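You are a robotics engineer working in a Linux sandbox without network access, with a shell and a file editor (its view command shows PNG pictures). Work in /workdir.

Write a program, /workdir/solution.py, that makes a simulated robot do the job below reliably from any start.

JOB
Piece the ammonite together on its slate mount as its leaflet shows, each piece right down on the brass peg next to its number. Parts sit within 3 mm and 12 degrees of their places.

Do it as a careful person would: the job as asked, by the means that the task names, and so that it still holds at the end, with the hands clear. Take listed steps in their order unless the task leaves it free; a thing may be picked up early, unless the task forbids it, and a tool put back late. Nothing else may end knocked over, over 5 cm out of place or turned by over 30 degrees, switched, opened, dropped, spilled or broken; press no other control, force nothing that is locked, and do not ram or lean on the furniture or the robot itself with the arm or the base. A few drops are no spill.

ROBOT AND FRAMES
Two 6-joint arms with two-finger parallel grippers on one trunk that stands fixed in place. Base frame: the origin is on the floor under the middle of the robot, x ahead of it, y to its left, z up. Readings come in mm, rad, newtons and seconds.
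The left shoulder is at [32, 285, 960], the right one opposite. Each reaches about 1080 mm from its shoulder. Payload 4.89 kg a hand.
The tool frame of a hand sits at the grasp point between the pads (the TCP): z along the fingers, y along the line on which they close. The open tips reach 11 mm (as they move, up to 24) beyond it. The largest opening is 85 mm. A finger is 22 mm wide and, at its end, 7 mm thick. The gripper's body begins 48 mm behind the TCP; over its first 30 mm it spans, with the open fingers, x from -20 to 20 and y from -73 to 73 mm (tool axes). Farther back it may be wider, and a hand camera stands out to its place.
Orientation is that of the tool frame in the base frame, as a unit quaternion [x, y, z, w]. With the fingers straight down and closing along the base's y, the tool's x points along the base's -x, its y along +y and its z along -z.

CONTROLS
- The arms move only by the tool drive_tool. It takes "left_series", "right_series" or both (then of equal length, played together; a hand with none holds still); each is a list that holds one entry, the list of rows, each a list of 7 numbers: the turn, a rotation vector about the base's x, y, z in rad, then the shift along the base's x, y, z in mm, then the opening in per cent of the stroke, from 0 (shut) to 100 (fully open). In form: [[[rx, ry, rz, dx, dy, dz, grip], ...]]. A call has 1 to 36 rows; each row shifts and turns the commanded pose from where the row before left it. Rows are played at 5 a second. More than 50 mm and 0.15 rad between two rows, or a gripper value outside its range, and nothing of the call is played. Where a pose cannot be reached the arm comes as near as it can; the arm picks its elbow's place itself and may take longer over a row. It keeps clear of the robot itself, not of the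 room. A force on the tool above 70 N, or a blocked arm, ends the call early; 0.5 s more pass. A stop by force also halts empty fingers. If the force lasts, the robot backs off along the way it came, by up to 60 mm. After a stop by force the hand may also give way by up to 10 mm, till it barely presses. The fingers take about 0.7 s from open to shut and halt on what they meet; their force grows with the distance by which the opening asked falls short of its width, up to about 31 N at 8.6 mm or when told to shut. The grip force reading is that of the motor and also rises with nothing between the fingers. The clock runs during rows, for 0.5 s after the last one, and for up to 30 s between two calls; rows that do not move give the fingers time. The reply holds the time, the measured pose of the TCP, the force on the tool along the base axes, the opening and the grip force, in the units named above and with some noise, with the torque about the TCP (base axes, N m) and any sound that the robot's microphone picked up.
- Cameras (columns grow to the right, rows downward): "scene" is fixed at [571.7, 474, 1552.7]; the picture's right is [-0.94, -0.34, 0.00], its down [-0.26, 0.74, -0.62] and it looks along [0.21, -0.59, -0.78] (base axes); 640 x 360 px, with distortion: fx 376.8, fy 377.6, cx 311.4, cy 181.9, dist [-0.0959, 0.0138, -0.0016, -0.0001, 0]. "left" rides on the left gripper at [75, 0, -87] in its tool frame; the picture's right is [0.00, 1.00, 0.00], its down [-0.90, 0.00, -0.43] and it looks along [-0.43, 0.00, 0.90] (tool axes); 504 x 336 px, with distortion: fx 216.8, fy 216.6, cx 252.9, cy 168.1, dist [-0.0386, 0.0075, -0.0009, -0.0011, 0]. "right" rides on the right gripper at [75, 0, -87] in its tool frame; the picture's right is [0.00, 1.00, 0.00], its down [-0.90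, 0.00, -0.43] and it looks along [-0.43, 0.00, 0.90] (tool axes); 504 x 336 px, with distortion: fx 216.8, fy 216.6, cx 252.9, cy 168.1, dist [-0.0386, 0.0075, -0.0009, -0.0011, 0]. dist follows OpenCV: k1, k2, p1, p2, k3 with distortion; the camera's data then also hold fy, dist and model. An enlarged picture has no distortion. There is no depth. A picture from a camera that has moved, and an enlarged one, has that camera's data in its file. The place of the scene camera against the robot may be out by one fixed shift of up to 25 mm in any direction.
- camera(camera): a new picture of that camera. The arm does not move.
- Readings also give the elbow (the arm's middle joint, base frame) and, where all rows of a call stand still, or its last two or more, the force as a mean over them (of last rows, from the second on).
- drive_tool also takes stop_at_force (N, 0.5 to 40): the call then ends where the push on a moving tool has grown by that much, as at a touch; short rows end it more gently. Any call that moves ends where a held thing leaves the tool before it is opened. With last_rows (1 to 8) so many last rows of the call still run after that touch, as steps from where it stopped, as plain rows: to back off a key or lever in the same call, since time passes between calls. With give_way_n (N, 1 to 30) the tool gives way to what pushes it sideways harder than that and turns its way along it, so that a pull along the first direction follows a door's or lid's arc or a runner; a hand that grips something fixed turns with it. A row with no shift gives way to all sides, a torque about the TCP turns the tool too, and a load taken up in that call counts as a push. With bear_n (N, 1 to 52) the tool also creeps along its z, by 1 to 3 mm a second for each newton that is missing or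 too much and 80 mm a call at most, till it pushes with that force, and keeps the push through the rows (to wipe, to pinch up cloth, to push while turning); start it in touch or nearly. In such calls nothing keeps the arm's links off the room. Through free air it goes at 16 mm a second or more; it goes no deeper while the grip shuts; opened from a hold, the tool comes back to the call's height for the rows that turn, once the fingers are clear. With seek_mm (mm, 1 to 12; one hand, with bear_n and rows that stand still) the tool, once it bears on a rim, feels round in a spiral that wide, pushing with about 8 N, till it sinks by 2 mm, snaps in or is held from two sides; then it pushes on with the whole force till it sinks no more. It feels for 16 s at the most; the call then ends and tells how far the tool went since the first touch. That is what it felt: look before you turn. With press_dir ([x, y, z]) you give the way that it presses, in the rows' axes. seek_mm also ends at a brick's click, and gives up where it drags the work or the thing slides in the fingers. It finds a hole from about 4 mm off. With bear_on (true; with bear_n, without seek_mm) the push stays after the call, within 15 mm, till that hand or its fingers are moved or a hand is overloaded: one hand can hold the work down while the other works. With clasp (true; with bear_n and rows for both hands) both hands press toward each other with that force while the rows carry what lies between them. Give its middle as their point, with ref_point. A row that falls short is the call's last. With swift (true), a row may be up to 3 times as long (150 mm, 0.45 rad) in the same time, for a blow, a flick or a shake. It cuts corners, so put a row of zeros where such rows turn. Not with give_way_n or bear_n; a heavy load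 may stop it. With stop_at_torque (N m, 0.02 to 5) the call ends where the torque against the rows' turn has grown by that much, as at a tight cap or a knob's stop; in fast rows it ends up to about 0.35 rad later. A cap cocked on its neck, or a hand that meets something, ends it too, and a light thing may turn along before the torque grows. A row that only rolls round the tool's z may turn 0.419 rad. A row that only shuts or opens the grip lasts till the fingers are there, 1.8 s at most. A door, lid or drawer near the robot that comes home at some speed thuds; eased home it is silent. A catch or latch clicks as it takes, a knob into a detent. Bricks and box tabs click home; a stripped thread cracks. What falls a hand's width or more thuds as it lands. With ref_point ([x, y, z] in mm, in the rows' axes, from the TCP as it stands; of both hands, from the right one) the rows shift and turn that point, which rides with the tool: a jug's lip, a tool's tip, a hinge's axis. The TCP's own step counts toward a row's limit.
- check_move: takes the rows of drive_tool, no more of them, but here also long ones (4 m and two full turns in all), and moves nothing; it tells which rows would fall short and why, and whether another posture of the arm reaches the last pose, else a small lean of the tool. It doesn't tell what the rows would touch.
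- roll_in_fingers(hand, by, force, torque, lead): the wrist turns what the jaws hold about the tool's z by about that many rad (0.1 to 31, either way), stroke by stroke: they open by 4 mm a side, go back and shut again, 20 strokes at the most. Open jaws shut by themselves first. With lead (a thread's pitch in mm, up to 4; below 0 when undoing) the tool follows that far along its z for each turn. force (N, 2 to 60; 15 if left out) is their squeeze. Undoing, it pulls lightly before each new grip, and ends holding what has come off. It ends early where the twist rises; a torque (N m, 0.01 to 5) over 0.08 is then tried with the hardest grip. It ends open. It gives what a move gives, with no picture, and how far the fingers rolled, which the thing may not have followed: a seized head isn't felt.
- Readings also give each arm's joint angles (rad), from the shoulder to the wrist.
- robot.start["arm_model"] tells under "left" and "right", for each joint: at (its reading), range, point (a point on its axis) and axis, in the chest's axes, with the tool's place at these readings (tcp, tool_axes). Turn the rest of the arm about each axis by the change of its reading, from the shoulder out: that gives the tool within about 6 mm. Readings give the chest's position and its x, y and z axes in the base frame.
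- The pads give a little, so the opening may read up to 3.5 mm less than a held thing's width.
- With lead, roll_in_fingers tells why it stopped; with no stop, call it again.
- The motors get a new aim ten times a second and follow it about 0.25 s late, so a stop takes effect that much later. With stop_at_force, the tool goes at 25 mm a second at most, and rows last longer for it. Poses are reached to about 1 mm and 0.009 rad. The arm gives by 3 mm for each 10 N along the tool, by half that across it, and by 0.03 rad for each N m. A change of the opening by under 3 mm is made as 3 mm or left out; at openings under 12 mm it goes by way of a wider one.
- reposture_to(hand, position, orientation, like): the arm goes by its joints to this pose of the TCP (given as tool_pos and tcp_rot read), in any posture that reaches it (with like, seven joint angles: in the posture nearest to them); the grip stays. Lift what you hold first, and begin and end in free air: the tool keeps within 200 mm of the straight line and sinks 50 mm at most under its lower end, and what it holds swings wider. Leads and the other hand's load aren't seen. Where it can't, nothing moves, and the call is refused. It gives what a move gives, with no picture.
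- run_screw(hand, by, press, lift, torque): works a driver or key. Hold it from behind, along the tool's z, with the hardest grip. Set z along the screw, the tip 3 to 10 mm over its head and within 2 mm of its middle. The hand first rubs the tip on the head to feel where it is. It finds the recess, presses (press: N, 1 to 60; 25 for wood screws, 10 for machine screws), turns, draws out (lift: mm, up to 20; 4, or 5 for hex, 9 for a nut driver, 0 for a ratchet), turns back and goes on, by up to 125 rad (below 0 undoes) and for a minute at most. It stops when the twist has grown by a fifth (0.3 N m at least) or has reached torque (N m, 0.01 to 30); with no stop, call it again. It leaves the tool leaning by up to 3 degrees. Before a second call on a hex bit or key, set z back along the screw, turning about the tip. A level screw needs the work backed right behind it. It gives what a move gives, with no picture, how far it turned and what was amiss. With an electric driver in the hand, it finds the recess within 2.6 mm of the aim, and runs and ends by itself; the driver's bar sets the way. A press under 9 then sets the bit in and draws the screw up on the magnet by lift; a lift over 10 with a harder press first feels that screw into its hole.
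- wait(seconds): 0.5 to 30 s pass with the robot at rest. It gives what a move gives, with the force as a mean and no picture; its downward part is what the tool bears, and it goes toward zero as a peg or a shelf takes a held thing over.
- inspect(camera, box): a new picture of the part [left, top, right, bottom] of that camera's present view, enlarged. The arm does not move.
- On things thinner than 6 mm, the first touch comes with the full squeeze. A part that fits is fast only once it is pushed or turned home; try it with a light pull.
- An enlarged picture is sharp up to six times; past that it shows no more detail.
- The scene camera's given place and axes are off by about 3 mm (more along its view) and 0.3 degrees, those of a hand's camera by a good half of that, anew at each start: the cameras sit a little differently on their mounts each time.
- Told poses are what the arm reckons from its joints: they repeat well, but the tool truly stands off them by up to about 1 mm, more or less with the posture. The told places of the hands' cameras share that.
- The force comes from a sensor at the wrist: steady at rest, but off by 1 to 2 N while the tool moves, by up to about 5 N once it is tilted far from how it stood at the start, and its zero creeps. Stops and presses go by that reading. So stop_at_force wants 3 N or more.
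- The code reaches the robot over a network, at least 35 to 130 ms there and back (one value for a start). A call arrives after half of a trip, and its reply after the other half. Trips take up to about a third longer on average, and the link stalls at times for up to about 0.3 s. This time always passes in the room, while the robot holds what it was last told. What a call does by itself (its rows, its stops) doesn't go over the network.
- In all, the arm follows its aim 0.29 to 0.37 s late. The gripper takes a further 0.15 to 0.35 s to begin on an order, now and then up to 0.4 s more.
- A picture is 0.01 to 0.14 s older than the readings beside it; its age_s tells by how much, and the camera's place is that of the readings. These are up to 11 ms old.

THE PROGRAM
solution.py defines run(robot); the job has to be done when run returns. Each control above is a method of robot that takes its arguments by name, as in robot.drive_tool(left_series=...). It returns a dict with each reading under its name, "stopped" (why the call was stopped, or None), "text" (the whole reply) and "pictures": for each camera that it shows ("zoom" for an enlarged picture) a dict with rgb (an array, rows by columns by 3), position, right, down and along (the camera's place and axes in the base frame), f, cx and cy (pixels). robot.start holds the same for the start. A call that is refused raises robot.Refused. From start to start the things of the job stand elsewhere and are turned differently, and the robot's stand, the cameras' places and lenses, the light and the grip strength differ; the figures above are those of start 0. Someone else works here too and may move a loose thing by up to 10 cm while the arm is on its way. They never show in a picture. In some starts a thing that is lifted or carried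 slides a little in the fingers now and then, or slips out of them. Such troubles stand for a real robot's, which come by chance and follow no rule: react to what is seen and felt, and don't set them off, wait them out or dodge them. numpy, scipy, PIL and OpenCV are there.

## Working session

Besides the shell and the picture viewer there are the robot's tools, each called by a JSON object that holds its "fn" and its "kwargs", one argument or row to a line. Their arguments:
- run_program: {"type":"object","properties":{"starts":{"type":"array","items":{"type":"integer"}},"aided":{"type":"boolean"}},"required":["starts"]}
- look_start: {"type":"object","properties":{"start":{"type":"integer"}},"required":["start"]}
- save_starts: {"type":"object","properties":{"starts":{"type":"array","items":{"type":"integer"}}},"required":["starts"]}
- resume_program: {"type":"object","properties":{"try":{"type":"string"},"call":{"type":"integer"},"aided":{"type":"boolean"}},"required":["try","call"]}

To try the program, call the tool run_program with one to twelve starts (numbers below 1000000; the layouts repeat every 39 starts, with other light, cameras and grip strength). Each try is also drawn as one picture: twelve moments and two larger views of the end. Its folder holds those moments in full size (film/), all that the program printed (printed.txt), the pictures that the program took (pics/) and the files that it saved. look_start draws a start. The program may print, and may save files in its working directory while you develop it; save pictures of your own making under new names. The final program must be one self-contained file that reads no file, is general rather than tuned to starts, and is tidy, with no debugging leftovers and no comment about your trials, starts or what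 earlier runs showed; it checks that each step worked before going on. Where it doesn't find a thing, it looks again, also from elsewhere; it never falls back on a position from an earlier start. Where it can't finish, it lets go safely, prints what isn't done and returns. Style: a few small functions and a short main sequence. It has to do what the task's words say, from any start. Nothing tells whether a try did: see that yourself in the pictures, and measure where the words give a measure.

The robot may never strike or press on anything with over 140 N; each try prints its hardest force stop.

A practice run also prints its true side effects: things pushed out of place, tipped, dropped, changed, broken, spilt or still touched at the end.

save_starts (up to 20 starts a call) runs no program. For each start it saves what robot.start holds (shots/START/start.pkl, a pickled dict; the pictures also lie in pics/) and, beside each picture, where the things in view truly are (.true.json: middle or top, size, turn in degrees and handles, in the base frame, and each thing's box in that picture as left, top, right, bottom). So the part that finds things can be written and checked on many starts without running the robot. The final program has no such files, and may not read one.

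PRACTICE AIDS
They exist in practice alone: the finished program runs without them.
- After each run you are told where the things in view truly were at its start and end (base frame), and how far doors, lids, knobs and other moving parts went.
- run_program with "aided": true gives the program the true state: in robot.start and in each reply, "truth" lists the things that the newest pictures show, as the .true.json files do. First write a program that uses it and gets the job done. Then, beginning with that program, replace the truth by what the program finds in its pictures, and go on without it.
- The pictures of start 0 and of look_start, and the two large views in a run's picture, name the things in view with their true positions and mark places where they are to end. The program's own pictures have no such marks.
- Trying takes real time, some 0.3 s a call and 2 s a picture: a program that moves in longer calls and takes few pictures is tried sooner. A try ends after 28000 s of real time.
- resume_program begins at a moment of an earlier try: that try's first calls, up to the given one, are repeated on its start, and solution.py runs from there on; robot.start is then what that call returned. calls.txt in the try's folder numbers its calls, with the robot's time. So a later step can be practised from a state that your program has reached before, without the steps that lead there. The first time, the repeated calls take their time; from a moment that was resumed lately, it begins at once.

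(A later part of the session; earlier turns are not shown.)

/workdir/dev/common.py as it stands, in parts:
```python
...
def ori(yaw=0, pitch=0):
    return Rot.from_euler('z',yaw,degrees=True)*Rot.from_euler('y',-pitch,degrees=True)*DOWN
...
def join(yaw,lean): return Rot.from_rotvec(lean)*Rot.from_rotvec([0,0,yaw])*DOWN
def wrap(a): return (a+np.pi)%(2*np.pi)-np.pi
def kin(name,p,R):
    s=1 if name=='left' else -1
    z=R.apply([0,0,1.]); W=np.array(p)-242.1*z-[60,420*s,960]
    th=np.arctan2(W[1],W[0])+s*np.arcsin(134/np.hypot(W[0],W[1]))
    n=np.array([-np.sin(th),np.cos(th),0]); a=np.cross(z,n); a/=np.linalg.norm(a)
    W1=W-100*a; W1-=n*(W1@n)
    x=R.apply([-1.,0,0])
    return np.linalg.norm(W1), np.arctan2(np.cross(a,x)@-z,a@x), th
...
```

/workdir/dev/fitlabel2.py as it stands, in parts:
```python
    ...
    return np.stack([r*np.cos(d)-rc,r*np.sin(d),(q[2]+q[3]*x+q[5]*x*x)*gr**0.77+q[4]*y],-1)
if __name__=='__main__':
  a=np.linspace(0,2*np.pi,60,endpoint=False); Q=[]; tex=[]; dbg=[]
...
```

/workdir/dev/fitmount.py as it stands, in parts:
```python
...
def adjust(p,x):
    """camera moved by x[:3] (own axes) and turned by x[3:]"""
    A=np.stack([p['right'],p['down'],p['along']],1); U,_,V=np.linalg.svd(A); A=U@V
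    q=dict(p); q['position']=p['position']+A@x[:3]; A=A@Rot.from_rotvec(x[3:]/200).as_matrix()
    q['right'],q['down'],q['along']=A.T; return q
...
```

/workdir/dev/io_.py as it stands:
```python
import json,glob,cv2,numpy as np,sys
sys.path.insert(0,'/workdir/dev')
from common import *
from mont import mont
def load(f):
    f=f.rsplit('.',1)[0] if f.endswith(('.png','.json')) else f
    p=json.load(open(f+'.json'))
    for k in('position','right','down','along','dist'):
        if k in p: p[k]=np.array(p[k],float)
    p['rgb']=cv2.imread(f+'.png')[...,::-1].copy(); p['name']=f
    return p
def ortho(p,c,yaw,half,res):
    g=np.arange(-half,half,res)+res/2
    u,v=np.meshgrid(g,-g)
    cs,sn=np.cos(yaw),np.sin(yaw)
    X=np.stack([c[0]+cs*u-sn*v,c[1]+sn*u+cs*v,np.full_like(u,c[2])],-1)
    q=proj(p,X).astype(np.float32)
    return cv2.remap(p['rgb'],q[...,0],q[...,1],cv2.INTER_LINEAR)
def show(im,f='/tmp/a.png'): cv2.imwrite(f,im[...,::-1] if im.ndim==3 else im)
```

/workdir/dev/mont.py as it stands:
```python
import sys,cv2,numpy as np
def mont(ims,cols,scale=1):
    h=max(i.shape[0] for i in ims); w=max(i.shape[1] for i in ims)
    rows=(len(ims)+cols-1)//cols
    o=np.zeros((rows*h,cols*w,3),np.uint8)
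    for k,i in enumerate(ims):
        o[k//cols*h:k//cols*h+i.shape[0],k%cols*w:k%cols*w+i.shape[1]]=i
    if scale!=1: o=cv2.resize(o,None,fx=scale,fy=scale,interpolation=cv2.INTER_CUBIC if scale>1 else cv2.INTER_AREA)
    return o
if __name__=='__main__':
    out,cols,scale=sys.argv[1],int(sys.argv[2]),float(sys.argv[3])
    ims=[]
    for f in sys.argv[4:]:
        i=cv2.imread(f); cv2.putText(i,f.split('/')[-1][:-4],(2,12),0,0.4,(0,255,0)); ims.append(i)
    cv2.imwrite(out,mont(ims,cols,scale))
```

```bash
cd /workdir; python -c "
import sys; sys.path.insert(0,'dev')
from io_ import *
np.set_printoptions(precision=4,suppress=True,linewidth=170)
Q,tex=pickle.load(open('dev/label.pkl','rb')); print(Q)
show(mont(tex,7,1.2))
V,G,PO,E,Q0=pickle.load(open('dev/piece3.pkl','rb')); print(G)
s=pickle.load(open('shots/3/start.pkl','rb')); print(s.keys()); print(s['arm_model']); print({k:{a:b for a,b in v.items() if a!='rgb'} for k,v in s['pictures'].items()})
"; ls shots/3 shots/3/pics runs/005_start25 runs/005_start25/pics | head -130; cat shots/3/pics/000_scene.true.json | head -c 1500
```

```text
[[-0.0602  0.072  18.8752 -0.0007 -0.0077 -0.041   1.0684  6.0743]
 [-0.0264  0.0352 20.1071 -0.0009 -0.0055 -0.0357  1.0635  6.67  ]
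 [-0.0381  0.0682 21.332  -0.0028 -0.0076 -0.032   1.0589  7.2986]
 [-0.0173  0.0319 22.695  -0.0024 -0.0012 -0.0286  1.052   7.9946]
 [-0.0168  0.0525 24.1    -0.0004 -0.0016 -0.0256  1.0484  8.6416]
 [-0.0135  0.0228 25.4474 -0.0025  0.0004 -0.0213  1.0447  8.6335]
 [ 0.0141  0.0289 26.9143 -0.0018 -0.0028 -0.0181  1.0412  8.6975]
 [-0.0102  0.0266 28.4953 -0.001   0.0008 -0.0155  1.0389  8.7122]
 [ 0.0021  0.0593 30.0306 -0.0013  0.0013 -0.013   1.0369  8.7091]
 [-0.02    0.04   31.7569 -0.0007 -0.0007 -0.0117  1.0331  8.751 ]
 [ 0.004   0.042  33.4341  0.0008  0.0023 -0.0104  1.0317  8.8018]
 [ 0.0285  0.0309 35.2492 -0.0009  0.0032 -0.0087  1.0283  8.7713]
 [ 0.011   0.0529 37.0372 -0.0021  0.0014 -0.0084  1.0265  8.8291]
 [ 0.038   0.0543 39.0372 -0.002   0.0038 -0.0072  1.0256  8.8362]]
[ 0.5008  0.5751 -0.7883 38.3     0.7752  0.3592  2.8065  0.6871  0.0293 56.     -2.5009  0.      1.4     1.      0.      0.      0.0175  0.      1.0005]
dict_keys(['stopped', 'text', 'clock', 'left_tool_pos', 'left_tcp_rot', 'left_force', 'left_ft_torque', 'left_grip_width', 'left_grasp_force', 'left_joint angles', 'left_elbow', 'right_tool_pos', 'right_tcp_rot', 'right_force', 'right_ft_torque', 'right_grip_width', 'right_grasp_force', 'right_joint angles', 'right_elbow', 'chest position', 'chest axes', 'pictures', 'arm_model'])
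{'left': {'at': [0.22148, 0.07086, 0.0, 1.70833, 1.77954, 1.5708, 0.22131], 'range': [[-2.96706, 2.96706], [-1.65806, 1.95477], [0.0, 0.0], [0.03491, 2.86234], [-1.15192, 4.76475], [-2.96706, 2.96706], [-3.05433, 3.05433]], 'point': [[60.0, 420.0, 0.0], [29.7, 285.4, 0.0], [29.7, 285.4, 0.0], [87.8, 406.6, 423.9], [462.0, 322.3, 342.8], [434.1, 198.4, 342.8], [531.7, 176.5, 242.9]], 'axis': [[0.0, 0.0, -1.0], [0.2196, 0.9756, 0.0], [0.0, 0.0, 0.0], [0.2196, 0.9756, 0.0], [-0.2196, -0.9756, 0.0], [0.9756, -0.2196, 0.0003], [-0.0003, 0.0, 1.0]], 'slides': [False, False, False, False, False, False, False], 'tcp': [531.7, 176.5, 100.8], 'tool_axes': [[-1.0, 0.0, -0.0003], [0.0, 1.0, 0.0], [0.0003, 0.0, -1.0]]}, 'right': {'at': [0.00471, 0.30456, 0.0, 1.57656, 1.88094, 1.57097, 0.00524], 'range': [[-2.96706, 2.96706], [-1.65806, 1.95477], [0.0, 0.0], [0.03491, 2.86234], [-1.15192, 4.76475], [-2.96706, 2.96706], [-3.05433, 3.05433]], 'point': [[60.0, -420.0, 0.0], [59.4, -282.0, 0.0], [59.4, -282.0, 0.0], [187.4, -412.4, 405.4], [560.7, -410.6, 285.7], [560.1, -283.6, 285.7], [660.1, -283.2, 185.7]], 'axis': [[0.0, 0.0, 1.0], [-0.0047, 1.0, 0.0], [0.0, 0.0, 0.0], [-0.0047, 1.0, 0.0], [0.0047, -1.0, 0.0], [-1.0, -0.0047, 0.0002], [-0.0002, -0.0001, -1.0]], 'slides': [False, False, False, False, False, False, False], 'tcp': [660.0, -283.2, 43.7], 'tool_axes': [[-1.0, 0.0005, 0.0002], [0.0005, 1.0, -0.0001], [-0.0002, -0.0001, -1.0]]}}
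{'scene': {'position': array([ 563.9,  774.4, 1380.1]), 'right': array([-0.9469, -0.3214,  0.    ]), 'down': array([-0.192 ,  0.5656, -0.802 ]), 'along': array([ 0.2578, -0.7595, -0.5973]), 'f': 419.7, 'cx': 311.4, 'cy': 181.9, 'fy': 420.7, 'dist': array([-0.0959,  0.0138, -0.0016, -0.0001,  0.    ]), 'model': 'radial', 'age_s': 0.044}, 'right': {'position': array([ 585.3, -283.6, 1091.7]), 'right': array([ 0.0009,  1.    , -0.0002]), 'down': array([ 0.9028, -0.0006,  0.4302]), 'along': array([ 0.4302, -0.0005, -0.9028]), 'f': 216.8, 'cx': 252.9, 'cy': 168.1, 'fy': 216.6, 'dist': array([-0.0386,  0.0075, -0.0009, -0.0011,  0.    ]), 'model': 'radial', 'age_s': 0.031}, 'left': {'position': array([ 457.4,  175.6, 1147.4]), 'right': array([ 0.0002,  1.    , -0.    ]), 'down': array([ 0.9027, -0.0002,  0.4305]), 'along': array([ 0.4305, -0.0001, -0.9027]), 'f': 216.8, 'cx': 252.9, 'cy': 168.1, 'fy': 216.6, 'dist': array([-0.0386,  0.0075, -0.0009, -0.0011,  0.    ]), 'model': 'radial', 'age_s': 0.024}}
runs/005_start25:
calls.txt
film
film.png
pics
printed.txt
solution.py

runs/005_start25/pics:
000_left.json
000_left.png
000_right.json
000_right.png
000_scene.json
000_scene.png
002_right.json
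002_right.png
003_zoom.json
003_zoom.png
006_right.json
006_right.png
007_zoom.json
007_zoom.png
008_zoom.json
008_zoom.png
009_zoom.json
009_zoom.png
010_zoom.json
010_zoom.png
012_right.json
012_right.png
013_zoom.json
013_zoom.png
014_zoom.json
014_zoom.png
015_zoom.json
015_zoom.png
016_zoom.json
016_zoom.png
020_right.json
020_right.png
021_zoom.json
021_zoom.png
024_right.json
024_right.png
025_zoom.json
025_zoom.png
026_zoom.json
026_zoom.png
027_zoom.json
027_zoom.png
028_zoom.json
028_zoom.png
030_right.json
030_right.png
034_right.json
034_right.png
037_right.json
037_right.png
039_right.json
039_right.png
040_zoom.json
040_zoom.png
044_left.json
044_left.png
045_zoom.json
045_zoom.png
047_left.json
047_left.png
048_zoom.json
048_zoom.png
056_right.json
056_right.png
060_right.json
060_right.png
062_right.json
062_right.png
064_right.json
064_right.png
065_zoom.json
065_zoom.png
069_left.json
069_left.png
070_zoom.json
070_zoom.png
072_left.json
072_left.png
073_zoom.json
073_zoom.png

shots/3:
pics
start.pkl

shots/3/pics:
000_left.json
000_left.png
000_left.true.json
000_right.json
000_right.png
000_right.true.json
000_scene.json
000_scene.png
000_scene.true.json
{"time_s": 0.0, "things": [{"name": "slate mount", "centre": [872.0, 70.0, 754.0], "size": [250.0, 220.0, 29.0], "yaw": -88.0, "tilt": 0, "foot_top_z": [740.0, 769.0], "box": [220, 164, 341, 250]}, {"name": "ammonite piece", "centre": [787.0, -108.0, 750.0], "size": [22.0, 33.0, 19.0], "yaw": 134.0, "tilt": 0, "foot_top_z": [740.0, 759.0], "box": [334, 164, 346, 173]}, {"name": "ammonite piece", "centre": [992.0, 314.0, 750.0], "size": [23.0, 30.0, 20.0], "yaw": -174.0, "tilt": 0, "foot_top_z": [740.0, 760.0], "box": [180, 254, 195, 270]}, {"name": "ammonite piece", "centre": [694.0, -189.0, 751.0],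 "size": [26.0, 39.0, 22.0], "yaw": 108.0, "tilt": 0, "foot_top_z": [740.0, 762.0], "box": [373, 153, 387, 164]}, {"name": "ammonite piece", "centre": [941.0, 349.0, 751.0], "size": [27.0, 32.0, 23.0], "yaw": -26.0, "tilt": 0, "foot_top_z": [740.0, 763.0], "box": [188, 271, 208, 289]}, {"name": "ammonite piece", "centre": [818.0, 384.0, 752.0], "size": [30.0, 43.0, 24.0], "yaw": -142.0, "tilt": 0, "foot_top_z": [740.0, 764.0], "box": [241, 298, 258, 323]}, {"name": "ammonite piece", "centre": [884.0, -189.0, 753.0], "size": [32.0, 34.0, 26.0], "yaw": -72.0, "tilt": 0, "foot_top_z": [740.0, 766.0], "box": [308, 140, 320, 152]}, {"name": "ammonite piece", "centre": [1043.0, -241.0, 754.0], "size": [35.0, 47.0, 27.0], "yaw": 175.0, "tilt": 0, "foot_top_z": [740.0, 767.0], "box": [263, 121, 278, 135]}, {"name": "ammonite piece", "centre": [813.0, 299.0, 754.0], "size": [37.0, 37.0, 29.
```

View /tmp/a.png

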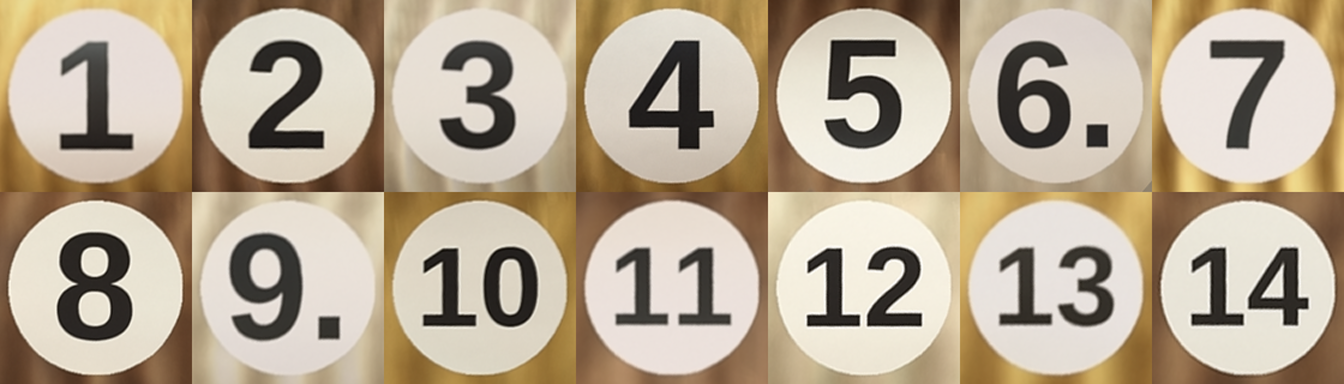

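View /workdir/start0/pics/000_scene.png

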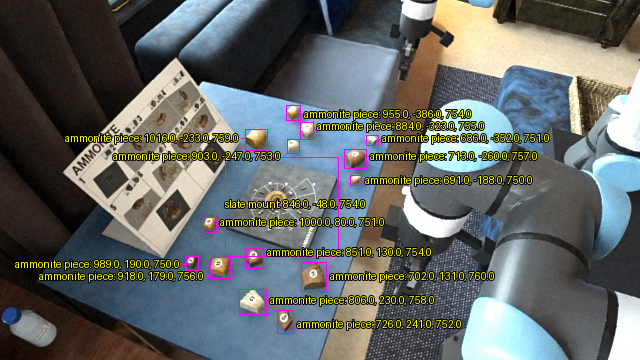

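```bash
cd /workdir; python -c "
import sys; sys.path.insert(0,'dev')
from io_ import *
LOG=pickle.load(open('runs/006_start25/log.pkl','rb'))
print([(t[0],t[1],'z' if 'dist' not in p else 'c') for t,p in LOG][:60])
ims=[p['rgb'] for t,p in LOG if t[0]=='mount']
print(len(ims)); show(mont(ims[:9],3))
ims=[load(f'runs/005_start25/pics/{n}')['rgb'] for n in ('056_right','060_right','062_right','064_right','065_zoom','070_zoom')]
show(mont(ims,3),'/tmp/b.png')
"
```

```text
[('mount', 'left', 'c'), ('mount', 'left', 'z'), ('mount', 'left', 'z'), ('mount', 'left', 'z'), ('mount', 'left', 'z'), ('mount', 'left', 'c'), ('mount', 'left', 'z'), ('mount', 'left', 'z'), ('mount', 'left', 'z'), ('mount', 'left', 'z'), ('mount', 'left', 'c'), ('mount', 'left', 'z'), ('mount', 'left', 'z'), ('mount', 'left', 'z'), ('mount', 'left', 'z'), ('mount', 'left', 'c'), ('mount', 'left', 'z'), ('mount', 'left', 'z'), ('mount', 'left', 'z'), ('mount', 'left', 'z'), (2, 'left', 'z'), (2, 'left', 'z'), (2, 'left', 'z'), (2, 'left', 'z'), (2, 'left', 'z'), (2, 'left', 'z'), (4, 'left', 'z'), (4, 'left', 'z'), (4, 'left', 'z'), (5, 'left', 'z'), (5, 'left', 'z'), (5, 'left', 'z'), (5, 'left', 'z'), (5, 'left', 'z'), (5, 'left', 'z'), (8, 'left', 'z'), (8, 'left', 'z'), (8, 'left', 'z'), (8, 'left', 'z'), (8, 'left', 'z'), (8, 'left', 'z'), (10, 'left', 'z'), (10, 'left', 'z'), (10, 'left', 'z'), (10, 'left', 'z'), (10, 'left', 'z'), (12, 'left', 'z'), (12, 'left', 'z'), (12, 'left', 'z'), (12, 'left', 'z'), (12, 'left', 'z'), (12, 'left', 'z'), (14, 'left', 'z'), (14, 'left', 'z'), (14, 'left', 'z'), (14, 'left', 'z'), (14, 'left', 'z'), (14, 'left', 'z'), ('mount', 'right', 'c'), ('mount', 'right', 'z')]
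40
```

View /tmp/a.png

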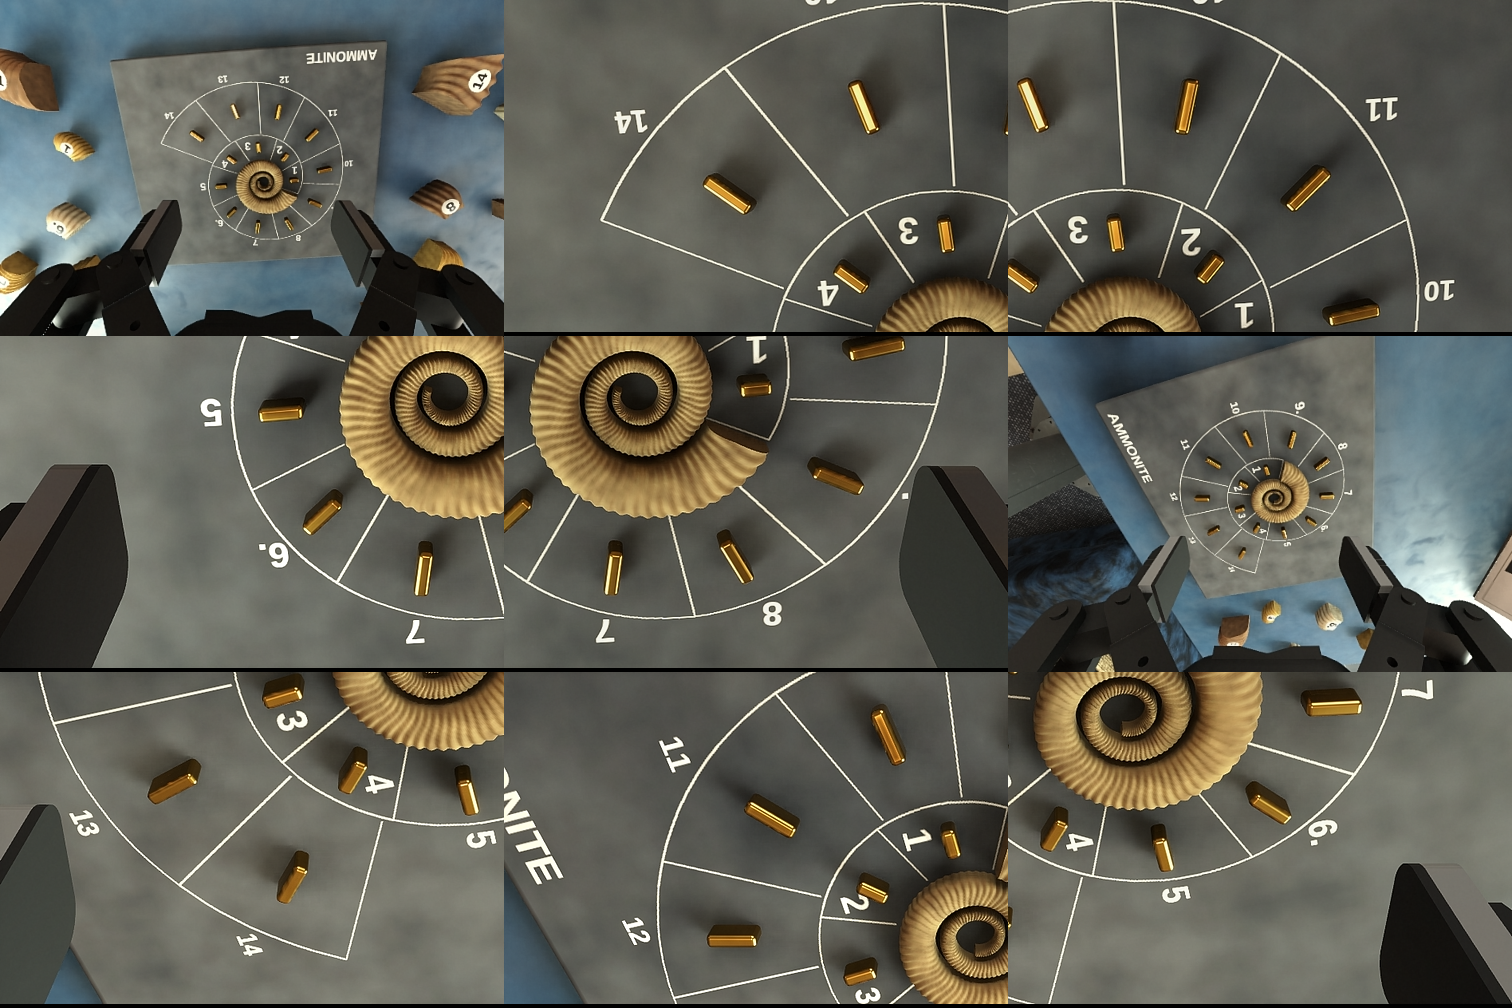

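View /tmp/b.png

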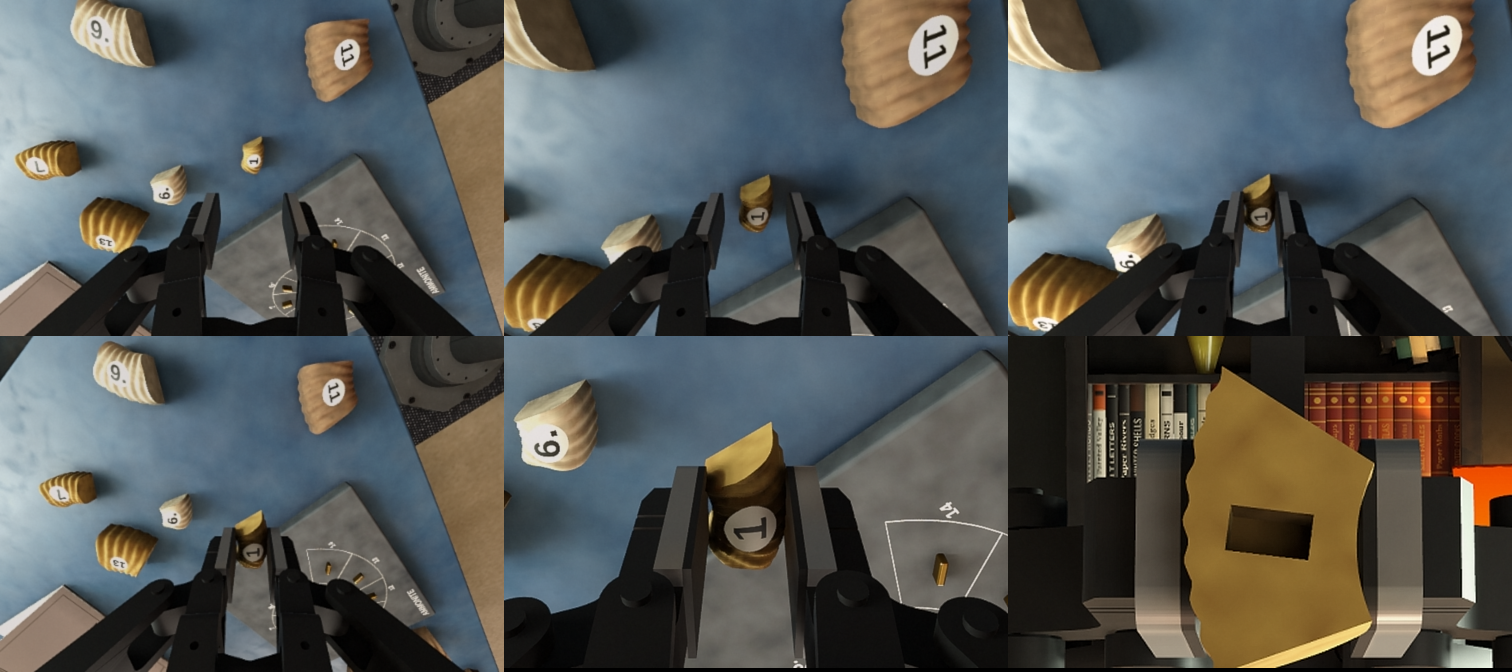

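```bash
cd /workdir; cat > dev/reach.py <<'EOF'
import sys; sys.path.insert(0,'dev')
from io_ import *
CUT=np.radians([156,208,250,300,338,384,418,461,493,534,564,602,630,665,695])
def R(t): return 108*2**((t-CUT[-1])/2/np.pi)
HS=[19,20,22,23,24,26,27,29,31,32,34,36,38,39]
def layout(s):
    P={};M=L=None
    for c in('scene','left','right'):
        for t in json.load(open(f'shots/{s}/pics/000_{c}.true.json'))['things']:
            if t['name']=='ammonite piece': P[HS.index(int(t['size'][2]))+1]=t
            elif t['name']=='slate mount': M=t
            elif 'leaflet' in t['name']: L=t
    return M,L,P
def need(name,p):
    s=1 if name=='left' else -1
    d=np.array(p[:2])-[60,420*s]; az=np.degrees(np.arctan2(d[1],d[0]))
    for l in range(0,60):
        if kin(name,p,ori(az,l))[0]<808: return l
    return 99
if __name__=='__main__':
  for s in range(29):
    M,L,P=layout(s); y=np.radians(M['yaw']); c,sn=np.cos(y),np.sin(y)
    o=np.array(M['centre'][:2])+[c*-8-sn*15,sn*-8+c*15]
    pl=[];pk=[]
    for k in range(1,15):
        a=(CUT[k-1]+CUT[k])/2; p=[*(o+0.75*R(a)*np.array([np.cos(a+y),np.sin(a+y)])),758+35+30]
        pl.append(min(need(n,p) for n in('left','right')))
        pk.append(min(need(n,[*P[k]['centre'][:2],740+35+30]) for n in('left','right')) if k in P else -1)
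    print(s,M['centre'][:2],'place',pl,'pick',pk, L and (L['centre'],L['yaw']))
EOF
python dev/reach.py
```

```text
0 [846.0, -48.0] place [0, 0, 0, 0, 0, 0, 4, 7, 3, 0, 0, 0, 0, 0] pick [0, 11, 0, 22, 0, 0, 0, 0, 0, 0, 0, 0, 15, 0] None
1 [811.0, 102.0] place [0, 0, 0, 0, 0, 0, 0, 0, 0, 0, 0, 0, 0, 0] pick [0, 0, 0, 9, 0, 0, 0, 0, 0, 0, 0, 0, 24, 0] None
2 [839.0, 47.0] place [0, 0, 0, 0, 0, 2, 3, 0, 0, 0, 0, 0, 0, 0] pick [0, 0, 0, 0, 0, 0, 0, 0, 0, 0, 0, 0, 0, 0] None
3 [872.0, 70.0] place [0, 0, 0, 0, 1, 6, 8, 4, 0, 0, 0, 0, 0, 0] pick [0, 6, 0, 0, 0, 0, 22, 0, 0, 0, 0, 0, 22, 0] None
4 [798.0, 51.0] place [0, 0, 0, 0, 0, 0, 0, 0, 0, 0, 0, 0, 0, 0] pick [0, 0, 0, 0, 0, 0, 26, 0, 0, 0, 0, 0, 9, 0] None
5 [890.0, 69.0] place [0, 0, 0, 0, 5, 10, 12, 8, 1, 0, 0, 0, 0, 0] pick [0, 0, 0, 12, 0, 0, 0, 0, 0, 0, 0, 0, 16, 0] None
6 [795.0, 110.0] place [0, 0, 0, 0, 0, 0, 0, 0, 0, 0, 0, 0, 0, 0] pick [0, 0, 0, 2, 0, 0, 0, 0, 0, 0, 0, 0, 10, 0] None
7 [824.0, -20.0] place [0, 0, 0, 0, 0, 0, 2, 4, 0, 0, 0, 0, 0, 0] pick [0, 0, 0, 22, 0, 12, 0, 0, 0, 0, 0, 0, 0, 0] None
8 [800.0, 21.0] place [0, 0, 0, 0, 0, 0, 0, 0, 0, 0, 0, 0, 0, 0] pick [0, 0, 0, 0, 0, 0, 14, 0, 0, 0, 0, 0, 2, 0] None
9 [875.0, -36.0] place [4, 0, 0, 0, 0, 5, 12, 15, 8, 0, 0, 0, 0, 0] pick [0, 0, 0, 18, 0, 0, 22, 0, 0, 0, 0, 0, 12, 0] None
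10 [861.0, 18.0] place [0, 0, 0, 0, 0, 7, 11, 7, 1, 0, 0, 0, 0, 0] pick [0, 0, 0, 15, 0, 0, 41, 0, 0, 0, 0, 0, 31, 0] None
11 [790.0, 56.0] place [0, 0, 0, 0, 0, 0, 0, 0, 0, 0, 0, 0, 0, 0] pick [0, 0, 0, 0, 0, 0, 35, 0, 0, 0, 0, 0, 0, 0] None
12 [775.0, -91.0] place [0, 0, 0, 0, 0, 0, 0, 0, 0, 0, 0, 0, 0, 0] pick [0, 0, 0, 8, 0, 0, 0, 0, 0, 0, 0, 0, 0, 0] None
13 [843.0, -47.0] place [0, 0, 0, 0, 0, 0, 3, 7, 3, 0, 0, 0, 0, 0] pick [0, 0, 0, 0, 0, 0, 0, 0, 0, 0, 0, 0, 0, 0] None
14 [795.0, 10.0] place [0, 0, 0, 0, 0, 0, 0, 0, 0, 0, 0, 0, 0, 0] pick [0, 0, 0, 0, 0, 0, 0, 0, 0, 0, 0, 0, 13, 0] None
15 [798.0, 3.0] place [0, 0, 0, 0, 0, 0, 0, 0, 0, 0, 0, 0, 0, 0] pick [0, 2, 0, 11, 0, 0, 0, 0, 0, 0, 0, 0, 4, 0] None
16 [876.0, -34.0] place [3, 0, 0, 0, 0, 7, 13, 14, 6, 0, 0, 0, 0, 0] pick [0, 0, 0, 34, 0, 0, 8, 0, 0, 0, 0, 0, 0, 0] None
17 [878.0, 27.0] place [0, 0, 0, 0, 5, 12, 13, 9, 2, 0, 0, 0, 0, 0] pick [0, 0, 0, 9, 0, 0, 7, 0, 0, 0, 0, 0, 0, 0] None
18 [795.0, -40.0] place [0, 0, 0, 0, 0, 0, 0, 0, 0, 0, 0, 0, 0, 0] pick [0, 0, 0, 15, 0, 0, 0, 0, 0, 0, 0, 0, 7, 0] None
19 [771.0, 48.0] place [0, 0, 0, 0, 0, 0, 0, 0, 0, 0, 0, 0, 0, 0] pick [0, 0, 0, 0, 0, 0, 0, 0, 0, 0, 0, 0, 0, 0] None
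20 [804.0, -3.0] place [0, 0, 0, 0, 0, 0, 0, 0, 0, 0, 0, 0, 0, 0] pick [0, 0, 0, 0, 0, 0, 1, 0, 0, 0, 0, 0, 0, 0] None
21 [844.0, 3.0] place [0, 0, 0, 0, 0, 2, 9, 5, 0, 0, 0, 0, 0, 0] pick [0, 0, 0, 0, 0, 0, 6, 0, 0, 0, 0, 0, 0, 0] None
22 [779.0, 14.0] place [0, 0, 0, 0, 0, 0, 0, 0, 0, 0, 0, 0, 0, 0] pick [0, 0, 0, 6, 0, 0, 0, 0, 0, 0, 0, 0, 9, 0] None
23 [836.0, 67.0] place [0, 0, 0, 0, 0, 0, 1, 0, 0, 0, 0, 0, 0, 0] pick [0, 0, 0, 11, 0, 33, 0, 0, 0, 0, 0, 0, 18, 0] None
24 [798.0, 22.0] place [0, 0, 0, 0, 0, 0, 0, 0, 0, 0, 0, 0, 0, 0] pick [0, 0, 0, 10, 0, 0, 13, 0, 0, 0, 0, 0, 0, 0] None
25 [757.0, 5.0] place [0, 0, 0, 0, 0, 0, 0, 0, 0, 0, 0, 0, 0, 0] pick [0, 0, 0, 4, 0, 0, 0, 0, 0, 0, 0, 0, 0, 0] None
26 [795.0, -40.0] place [0, 0, 0, 0, 0, 0, 0, 0, 0, 0, 0, 0, 0, 0] pick [0, 0, 0, 0, 0, 0, 0, 0, 0, 0, 0, 0, 0, 0] None
27 [795.0, 10.0] place [0, 0, 0, 0, 0, 0, 0, 0, 0, 0, 0, 0, 0, 0] pick [0, 0, 0, 11, 0, 9, 0, 0, 0, 0, 0, 0, 0, 0] None
28 [790.0, -42.0] place [0, 0, 0, 0, 0, 0, 0, 0, 0, 0, 0, 0, 0, 0] pick [0, 0, 0, 0, 0, 0, 17, 0, 0, 0, 0, 0, 0, 0] None
```

```bash
cd /workdir; python - <<'EOF'
import json
print({(t['name'],tuple(t['size'])) for s in range(29) for c in('scene','left','right') for t in json.load(open(f'shots/{s}/pics/000_{c}.true.json'))['things'] if t['name']!='ammonite piece'})
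EOF
cat > dev/glyph.py <<'EOF'
import sys; sys.path.insert(0,'dev')
from io_ import *
Q,tex=pickle.load(open('dev/label.pkl','rb'))
out={}
ims=[]
for k,t in enumerate(tex,1):
    g=cv2.resize(t.mean(2).astype(np.float32),None,fx=5,fy=5,interpolation=cv2.INTER_CUBIC)
    y,x=(np.mgrid[:800,:800]-399.5)/400*1.1; disc=np.hypot(x,y)<.93
    hi=cv2.dilate(g*disc,np.ones((41,41))); lo=cv2.erode(np.where(disc,g,255).astype(np.float32),np.ones((41,41)))
    m=((g<(hi+lo)/2)&(hi-lo>50)|(g<100))&disc
    cs,h=cv2.findContours(m.astype(np.uint8),cv2.RETR_CCOMP,cv2.CHAIN_APPROX_NONE)
    cs=[((c[:,0]-399.5)/400*110,hh[3]>=0) for c,hh in zip(cs,h[0]) if len(c)>100]
    cs.sort(key=lambda c:c[0][:,0].min())
    out[k]=cs
    print(k,[(np.r_[c.min(0),c.max(0)].round(1).tolist(),hole) for c,hole in cs])
pickle.dump(out,open('dev/glyph.pkl','wb'))
EOF
python dev/glyph.py; cat runs/007_start19/printed.txt | head -50 | cut -c1-150
```

```text
{('slate mount', (250.0, 220.0, 29.0))}
1 [([-40.8, -62.0, 42.2, 61.5], np.False_)]
2 [([-44.7, -63.4, 40.8, 60.4], np.False_)]
3 [([-45.5, -62.8, 40.3, 61.2], np.False_)]
4 [([-49.1, -63.4, 48.0, 60.9], np.False_), ([-27.9, -37.5, 8.4, 17.5], np.True_)]
5 [([-44.7, -63.9, 42.8, 60.1], np.False_)]
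6 [([-66.7, -62.8, 16.4, 60.1], np.False_), ([-42.2, -1.0, -6.7, 42.2], np.True_), ([35.3, 32.9, 59.5, 58.4], np.False_)]
7 [([-43.0, -63.4, 41.4, 60.1], np.False_)]
8 [([-44.4, -63.7, 41.4, 60.4], np.False_), ([-20.2, 4.0, 16.9, 43.9], np.True_), ([-17.2, -47.2, 14.2, -12.5], np.True_)]
9 [([-67.0, -62.6, 16.4, 60.4], np.False_), ([-43.6, -44.7, -8.1, 0.7], np.True_), ([35.3, 33.1, 59.3, 58.4], np.False_)]
10 [([-65.0, -45.2, -4.5, 43.6], np.False_), ([4.3, -46.9, 65.9, 44.4], np.False_), ([21.9, -33.1, 48.3, 30.9], np.True_)]
11 [([-64.2, -45.8, -4.8, 41.9], np.False_), ([7.8, -45.8, 67.2, 41.9], np.False_)]
12 [([-65.3, -45.2, -4.8, 43.9], np.False_), ([3.7, -46.9, 66.1, 43.9], np.False_)]
13 [([-64.5, -45.8, -5.1, 42.2], np.False_), ([2.9, -47.7, 66.1, 43.9], np.False_)]
14 [([-64.8, -46.1, -5.1, 42.8], np.False_), ([0.4, -46.1, 69.2, 42.8], np.False_), ([15.5, -27.4, 41.4, 11.7], np.True_)]
left go [771.  48. 824.] -> [770.9  47.9 823.6] rot err 0.003 reach 699 None 2.8 [-0.2, -0.2, -0.4] 85.2 0.1
wait 3.8 [771.0, 48.2, 823.5] [ 0.  0. -2.] [-0.1, 0.3, 0.4] 85.2 None
wait 4.9 [771.0, 48.2, 823.5] [ 0.  0. -2.] [0.0, 0.1, 0.3] 85.2 None
wait 6.0 [771.0, 48.2, 823.5] [ 0.  0. -2.] [-0.1, 0.1, 0.1] 85.2 None
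[0, 0, 0] 7.0 [771.0, 48.2, 823.5] [ 0.  0. -2.] [-0.2, 0.3, 0.2] 85.2 None
   wait 8.1 [771.0, 48.2, 823.5] [ 0.  0. -2.] [-0.1, 0.3, 0.1] 85.2 None
[0.3, 0, 0] 9.0 [771.0, 48.2, 823.5] [ 0.  0. -2.] [-0.2, 0.1, 0.2] 85.2 None
   wait 10.1 [771.0, 48.2, 823.5] [ 0.  0. -2.] [-0.1, 0.3, 0.2] 85.2 None
[0.3, 0, 0] 11.1 [771.6, 48.9, 823.7] [ 0.  0. -2.] [-0.3, 0.1, 0.2] 85.2 None
   wait 12.2 [771.6, 48.8, 823.7] [ 0.  0. -2.] [-0.5, 0.0, 0.0] 85.2 None
[0.3, 0, 0] 13.1 [772.4, 47.9, 823.5] [ 0.  0. -2.] [-0.5, 0.2, 0.0] 85.2 None
   wait 14.2 [772.4, 48.0, 823.5] [ 0.  0. -2.] [-0.4, 0.0, 0.1] 85.2 None
[-0.3, 0, 0] 15.2 [772.4, 48.0, 823.4] [ 0.  0. -2.] [-0.5, -0.1, 0.3] 85.2 None
   wait 16.3 [772.4, 48.0, 823.4] [ 0.  0. -2.] [-0.4, 0.1, 0.3] 85.2 None
[-0.3, 0, 0] 17.2 [772.4, 48.0, 823.5] [ 0.  0. -2.] [-0.6, 0.1, 0.3] 85.2 None
   wait 18.3 [772.4, 48.0, 823.4] [ 0.  0. -2.] [-0.6, 0.0, 0.3] 85.2 None
[-0.3, 0, 0] 19.3 [771.5, 48.7, 823.4] [ 0.  0. -2.] [-0.4, 0.2, 0.1] 85.2 None
   wait 20.4 [771.1, 48.2, 823.5] [ 0.  0. -2.] [-0.3, -0.3, 0.4] 85.2 None
[0, 1, 0] 21.3 [771.9, 48.9, 823.4] [ 0.  0. -2.] [-0.4, 0.0, 0.2] 85.2 None
   wait 22.4 [771.8, 48.8, 823.4] [ 0.  0. -2.] [-0.5, -0.1, 0.0] 85.2 None
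[0, 1, 0] 23.4 [771.9, 50.4, 823.7] [ 0.  0. -2.] [-0.5, -0.1, 0.4] 85.2 None
   wait 24.5 [771.9, 50.4, 823.6] [ 0.  0. -2.] [-0.4, -0.2, 0.1] 85.2 None
[0, -1, 0] 25.4 [770.8, 49.6, 823.6] [ 0.  0. -2.] [-0.1, -0.3, 0.1] 85.2 None
   wait 26.5 [770.9, 49.7, 823.6] [ 0.  0. -2.] [-0.1, -0.2, 0.2] 85.2 None
[0, -1, 0] 27.5 [771.4, 49.0, 823.6] [ 0.  0. -2.] [-0.3, 0.0, 0.0] 85.2 None
   wait 28.6 [771.4, 49.1, 823.6] [ 0.  0. -2.] [-0.4, 0.0, 0.2] 85.2 None
[0, 0, -5] 29.5 [770.7, 48.2, 818.4] [ 0.  0. -2.] [-0.4, -0.2, 0.3] 85.2 None
   wait 30.6 [770.7, 48.3, 818.6] [ 0.  0. -2.] [-0.4, 0.1, 0.1] 85.2 None
[0, 0, -5] 31.6 [770.7, 48.2, 813.3] [ 0.  0. -2.] [-0.2, -0.2, -0.1] 85.2 None
   wait 32.7 [770.7, 48.2, 813.5] [ 0.  0. -2.] [-0.2, -0.3, 0.1] 85.2 None
[0, 0, 10] 33.6 [770.6, 48.3, 823.9] [ 0.  0. -2.] [-0.5, -0.2, -0.3] 85.2 None
   wait 34.7 [770.6, 48.3, 823.8] [ 0.  0. -2.] [0.0, -0.2, 0.0] 85.2 None
[0, 0, 0] 35.7 [770.6, 48.3, 823.9] [ 0.  0. -2.] [-0.4, -0.1, -0.3] 85.2 None
   wait 36.8 [770.6, 48.3, 823.9] [ 0.  0. -2.] [-0.2, 0.2, -0.2] 85.2 None
[0, 0, 0] 37.7 [770.6, 48.3, 823.9] [ 0.  0. -2.] [0.1, -0.1, -0.3] 85.2 None
   wait 38.8 [770.6, 48.3, 823.9] [ 0.  0. -2.] [-0.3, 0.1, -0.3] 85.2 None
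[0.005, 0, 0] 39.8 [770.6, 48.3, 823.9] [ 0.  0. -2.] [-0.1, -0.1, -0.3] 85.2 None
[0.005, 0, 0] 40.8 [771.5, 48.9, 823.7] [12. -2. -2.] [-0.2, -0.1, 0.1] 85.2 None
[-0.01, 0, 0] 41.7 [771.3, 48.8, 823.5] [ 0.  0. -2.] [-0.2, -0.3, -0.4] 85.2 None
[0, 0, 0.01] 42.7 [771.3, 48.7, 823.6] [0. 0. 6.] [-0.3, -0.5, -0.2] 85.2 None
[0, 0, -0.01] 43.6 [771.3, 48.7, 823.6] [ 0.  0. -2.] [-0.1, -0.3, -0.3] 85.2 None
left go [751. -57. 804.] -> [750.7 -57.2 803.9] rot err 0.006 reach 734 None 48.4 [0.1, 0.5, 0.0] 0.0 24.6
left go [750.7 -57.2 763.9] -> [751.2 -57.5 781.7] rot err 0.000 reach 731 stopped in row 14 (left hand): the force on the tool changed by as much as 
rest 53.2 [751.1, -57.6, 781.7] [   2.2   -0.  1576.5] [-0.3, 0.2, 0.7] 0.0 None
left go [751. -57. 804.] -> [750.7 -57.4 804.2] rot err 0.007 reach 734 None 54.5 [-0.3, 0.1, -0.4] 20.9 0.1
left go [750.7 -57.4 764.2] -> [750.8 -57.2 781.8] rot err 0.000 reach 729 stopped in row 14 (left hand): the force on the tool changed by as much as 
rest 59.0 [750.8, -57.2, 781.8] [  -6.7    2.2 1568. ] [-0.1, 0.2, 0.1] 20.9 None
left go [751. -57. 804.] -> [751.3 -56.4 804.3] rot err 0.005 reach 734 None 60.4 [-0.3, 0.1, -0.4] 37.9 0.0
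left go [751.3 -56.4 764.3] -> [751.5 -56.4 780.5] rot err 0.003 reach 731 stopped in row 15 (left hand): the force on the tool changed by as much as 
rest 65.0 [751.4, -56.4, 780.5] [   2.2    0.  1568. ] [-0.6, 0.2, 0.8] 37.9 None
```

```bash
cd /workdir; cat > dev/glyph2.py <<'EOF'
import sys; sys.path.insert(0,'dev')
from io_ import *
from scipy.optimize import least_squares
import textwrap
G=pickle.load(open('dev/glyph.pkl','rb'))
D={str(k):[c for c,h in G[k]] for k in range(1,10)}
D['.']=[D['6'].pop()]; D['9'].pop()
for d in '69': D[d]=[c+[25,0] for c in D[d]]
D['.']=[D['.'][0]-[50,0]]
D['0']=[(c-[35.7,-1.3])/.714+[0,-1.3] for c,h in G[10][1:]]
for d in '0123456789':
    c=D[d][0]; o=(c[:,1].min()+c[:,1].max())/2+1.3; D[d]=[c-[0,o] for c in D[d]]
def dist(P,c):
    a=P; b=np.roll(P,-1,0); t=(((c[:,None]-a)*(b-a)).sum(2)/((b-a)**2).sum(1)).clip(0,1)
    return np.linalg.norm(c[:,None]-a-t[...,None]*(b-a),axis=2).min(1)
ims=[]
for d in '0123456789.':
    S=[]; im=np.full((330,260,3),255,np.uint8)
    for i,c in enumerate(D[d]):
        P=cv2.approxPolyDP(c.astype(np.float32),1.5,True)[:,0].astype(float)
        while True:
            L=np.linalg.norm(np.roll(P,-1,0)-P,axis=1); j=L.argmin()
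            if L[j]>4.5: break
            P[(j+1)%len(P)]=(P[j]+P[(j+1)%len(P)])/2; P=np.delete(P,j,0)
        P0=P.copy()
        P=least_squares(lambda x:np.r_[dist(x.reshape(-1,2),c[::3]),(x-P0.ravel())*.1],P.ravel(),max_nfev=30).x.reshape(-1,2)
        ar=cv2.contourArea(P.astype(np.float32),True)
        if (ar>0)!=(i==0): P=P[::-1]
        P=np.round(P*2).astype(int); S.append(' '.join(f'{x},{y}' for x,y in P))
        cv2.polylines(im,[np.round(c*2+[130,165]).astype(np.int32)],True,(255,0,0)); cv2.polylines(im,[P+[130,165]],True,(0,0,0))
    ims.append(im)
    lines=textwrap.wrap(' / '.join(S),100)
    print(f'    "{d}": '+'\n         '.join(f'"{l}{" " if n<len(lines)-1 else ""}"' for n,l in enumerate(lines))+',')
show(mont(ims,6))
EOF
python dev/glyph2.py | tee dev/glyphs.txt
```

```text
    "0": "28,-128 56,-112 75,-81 85,-30 84,33 71,80 48,111 11,126 -27,123 -57,106 -79,71 -87,29 -87,-39 "
         "-75,-89 -51,-120 -15,-131 / -15,-91 -28,-81 -36,-60 -38,-26 -37,46 -26,78 -7,88 13,84 24,72 32,47 "
         "36,-2 31,-65 22,-84 8,-92",
    "1": "28,85 84,86 84,120 -81,120 -82,86 -21,85 -20,71 -20,-86 -79,-48 -78,-85 -19,-125 27,-126",
    "2": "-15,-127 26,-125 56,-110 74,-87 79,-51 68,-18 50,3 -15,58 -34,81 82,81 82,120 -89,120 -89,84 -55,38 "
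         "15,-23 30,-52 25,-79 3,-90 -26,-84 -40,-53 -88,-57 -78,-89 -61,-109 -42,-121",
    "3": "22,-125 48,-115 67,-96 76,-68 74,-47 66,-30 53,-17 27,-6 54,4 74,21 81,43 79,73 68,96 47,112 7,122 "
         "-34,119 -65,105 -83,83 -92,54 -46,49 -33,75 -12,84 15,82 32,64 33,39 22,24 7,17 -30,14 -30,-22 4,-24 "
         "23,-37 29,-59 22,-78 8,-87 -13,-89 -32,-81 -42,-59 -88,-62 -81,-87 -64,-108 -45,-120 -20,-127",
    "4": "62,-126 62,34 94,34 96,71 63,72 62,121 15,121 15,72 -97,72 -98,34 7,-126 / -57,34 15,34 16,-77",
    "5": "72,-126 72,-90 -31,-90 -35,-32 -7,-44 30,-44 63,-27 82,1 86,34 82,69 67,95 41,113 5,122 -34,119 "
         "-64,105 -83,82 -90,57 -44,53 -27,79 4,84 27,71 36,49 34,17 23,1 7,-6 -18,-5 -38,10 -83,10 -75,-126",
    "6": "47,-116 64,-100 78,-72 36,-65 20,-87 0,-90 -18,-82 -34,-57 -39,-12 -13,-31 11,-37 36,-34 55,-25 "
         "72,-8 81,14 83,58 71,89 48,112 18,120 -18,120 -51,104 -72,74 -83,28 -82,-35 -70,-80 -51,-107 "
         "-24,-122 16,-126 / -20,4 -33,19 -35,48 -23,74 -7,84 8,84 23,78 35,60 36,26 22,2 -2,-3",
    "7": "83,-126 82,-87 35,-11 9,52 -1,121 -50,120 -45,77 -27,17 37,-87 -85,-87 -86,-126",
    "8": "24,-125 55,-113 72,-93 78,-65 75,-45 63,-23 37,-9 61,2 78,21 83,45 81,73 68,97 48,112 9,122 -34,119 "
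         "-62,107 -82,87 -89,60 -88,35 -80,16 -64,0 -42,-8 -64,-19 -78,-36 -84,-56 -80,-89 -58,-114 -24,-127 / "
         "-33,19 -41,36 -39,65 -29,81 -13,88 12,87 27,77 34,58 31,24 14,9 -17,9 / -28,-86 -35,-70 -33,-38 "
         "-12,-24 12,-26 27,-43 28,-77 12,-93 -14,-93",
    "9": "45,-115 64,-93 79,-59 84,6 74,64 54,98 24,117 -15,121 -44,113 -61,102 -73,85 -79,65 -37,58 -27,78 "
         "-12,85 12,81 30,60 39,8 18,26 -8,35 -32,34 -52,25 -69,9 -81,-15 -84,-53 -77,-84 -58,-110 -29,-123 "
         "9,-126 / -22,-84 -31,-73 -37,-57 -37,-35 -33,-19 -21,-3 2,2 26,-11 35,-36 30,-66 20,-82 9,-88 -7,-90",
    ".": "18,66 19,117 -29,117 -29,66",
```

```bash
cd /workdir; python - <<'EOF'
import sys; sys.path.insert(0,'dev')
import io,contextlib
with contextlib.redirect_stdout(io.StringIO()):
    from fitmount import *
x,V,(b,la,off,T,M,H,E)=pickle.load(open('dev/mount.pkl','rb'))
print(np.degrees(T),M,H)
acc=[]
for ri,h,e,p in V:
    q=adjust(p,H[h]+E[e]); o=ortho(q,M[ri][:3],M[ri][3],140,0.2).min(2).astype(np.float32); o[o==0]=np.nan; acc.append(o)
o=np.nan_to_num(np.nanmedian(acc,0)).astype(np.uint8); cv2.imwrite('dev/slab.png',o); show(cv2.resize(o,None,fx=.7,fy=.7,interpolation=cv2.INTER_AREA),'/tmp/b.png')
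m=cv2.morphologyEx((o>165).astype(np.uint8),cv2.MORPH_OPEN,np.ones((3,3)))
n,l,st,c=cv2.connectedComponentsWithStats((o>165).astype(np.uint8))
for s in st[1:]:
    if 20<s[3]<60 and s[2]<60:
        print(np.round([s[0]*.2-140,(s[0]+s[2])*.2-140,140-(s[1]+s[3]/2)*.2,s[3]*.2],1))
EOF
```

```text
[156.92177859 208.13026672 250.12206306 300.10017735 338.08941366
 384.14416154 418.0544648  461.03287057 493.03178664 534.03988444
 564.12003759 602.03570079 630.14312529 665.07712763 695.06218327] [[769.83706444  14.24400284 758.05987258  -1.50481702]
 [784.90516124  54.42193343 757.79367074  -1.63666799]] [[-1.61745315  0.23669041  0.09189508 -0.34560173 -0.60922345 -0.30196476]
 [ 0.75546916 -2.42982592  0.48683791  0.07023206  0.2665731  -0.01721466]
 [-2.39757336 -0.17633186  2.20301832 -0.64628983  0.34522592  0.10139153]
 [-1.73525088  1.2052261  -3.1290571   0.31006351  0.09815651  0.47205176]]
[10.2 15.2 70.   7.2]
[-37.2 -32.2  67.5   7.4]
[45.8 51.  43.7  7.4]
[-77.6 -72.6  36.5   7.4]
[59.2 64.4  1.3  7.4]
[-34.  -29.   -9.9   7. ]
[-89.8 -86.  -13.6   5.6]
[-85.6 -81.8 -13.6   5.6]
[ 34.4  40.  -20.9   7.4]
[-19.8 -14.8 -31.7   7.4]
[ 11.   15.8 -37.1   7.4]
[-72.4 -68.6 -63.6   5.6]
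[-68.  -64.2 -63.6   5.6]
[ 80.8  84.8 -71.    5.6]
[ 84.8  89.2 -71.    5.6]
[-28.  -19.8 -95.6   5.6]
[ 27.4  31.2 -99.7   5.8]
[ 31.6  35.6 -99.7   5.8]
[ -79.   -71.  -112.     8.4]
[ -88.4  -80.2 -112.2    8. ]
[ -69.6  -62.4 -112.1    8.2]
[ -61.2  -59.2 -112.1    8.2]
[ -58.4  -51.6 -112.1    8.2]
[ -50.8  -44.2 -112.1    8.2]<stdin>:10: RuntimeWarning: All-NaN slice encountered
```

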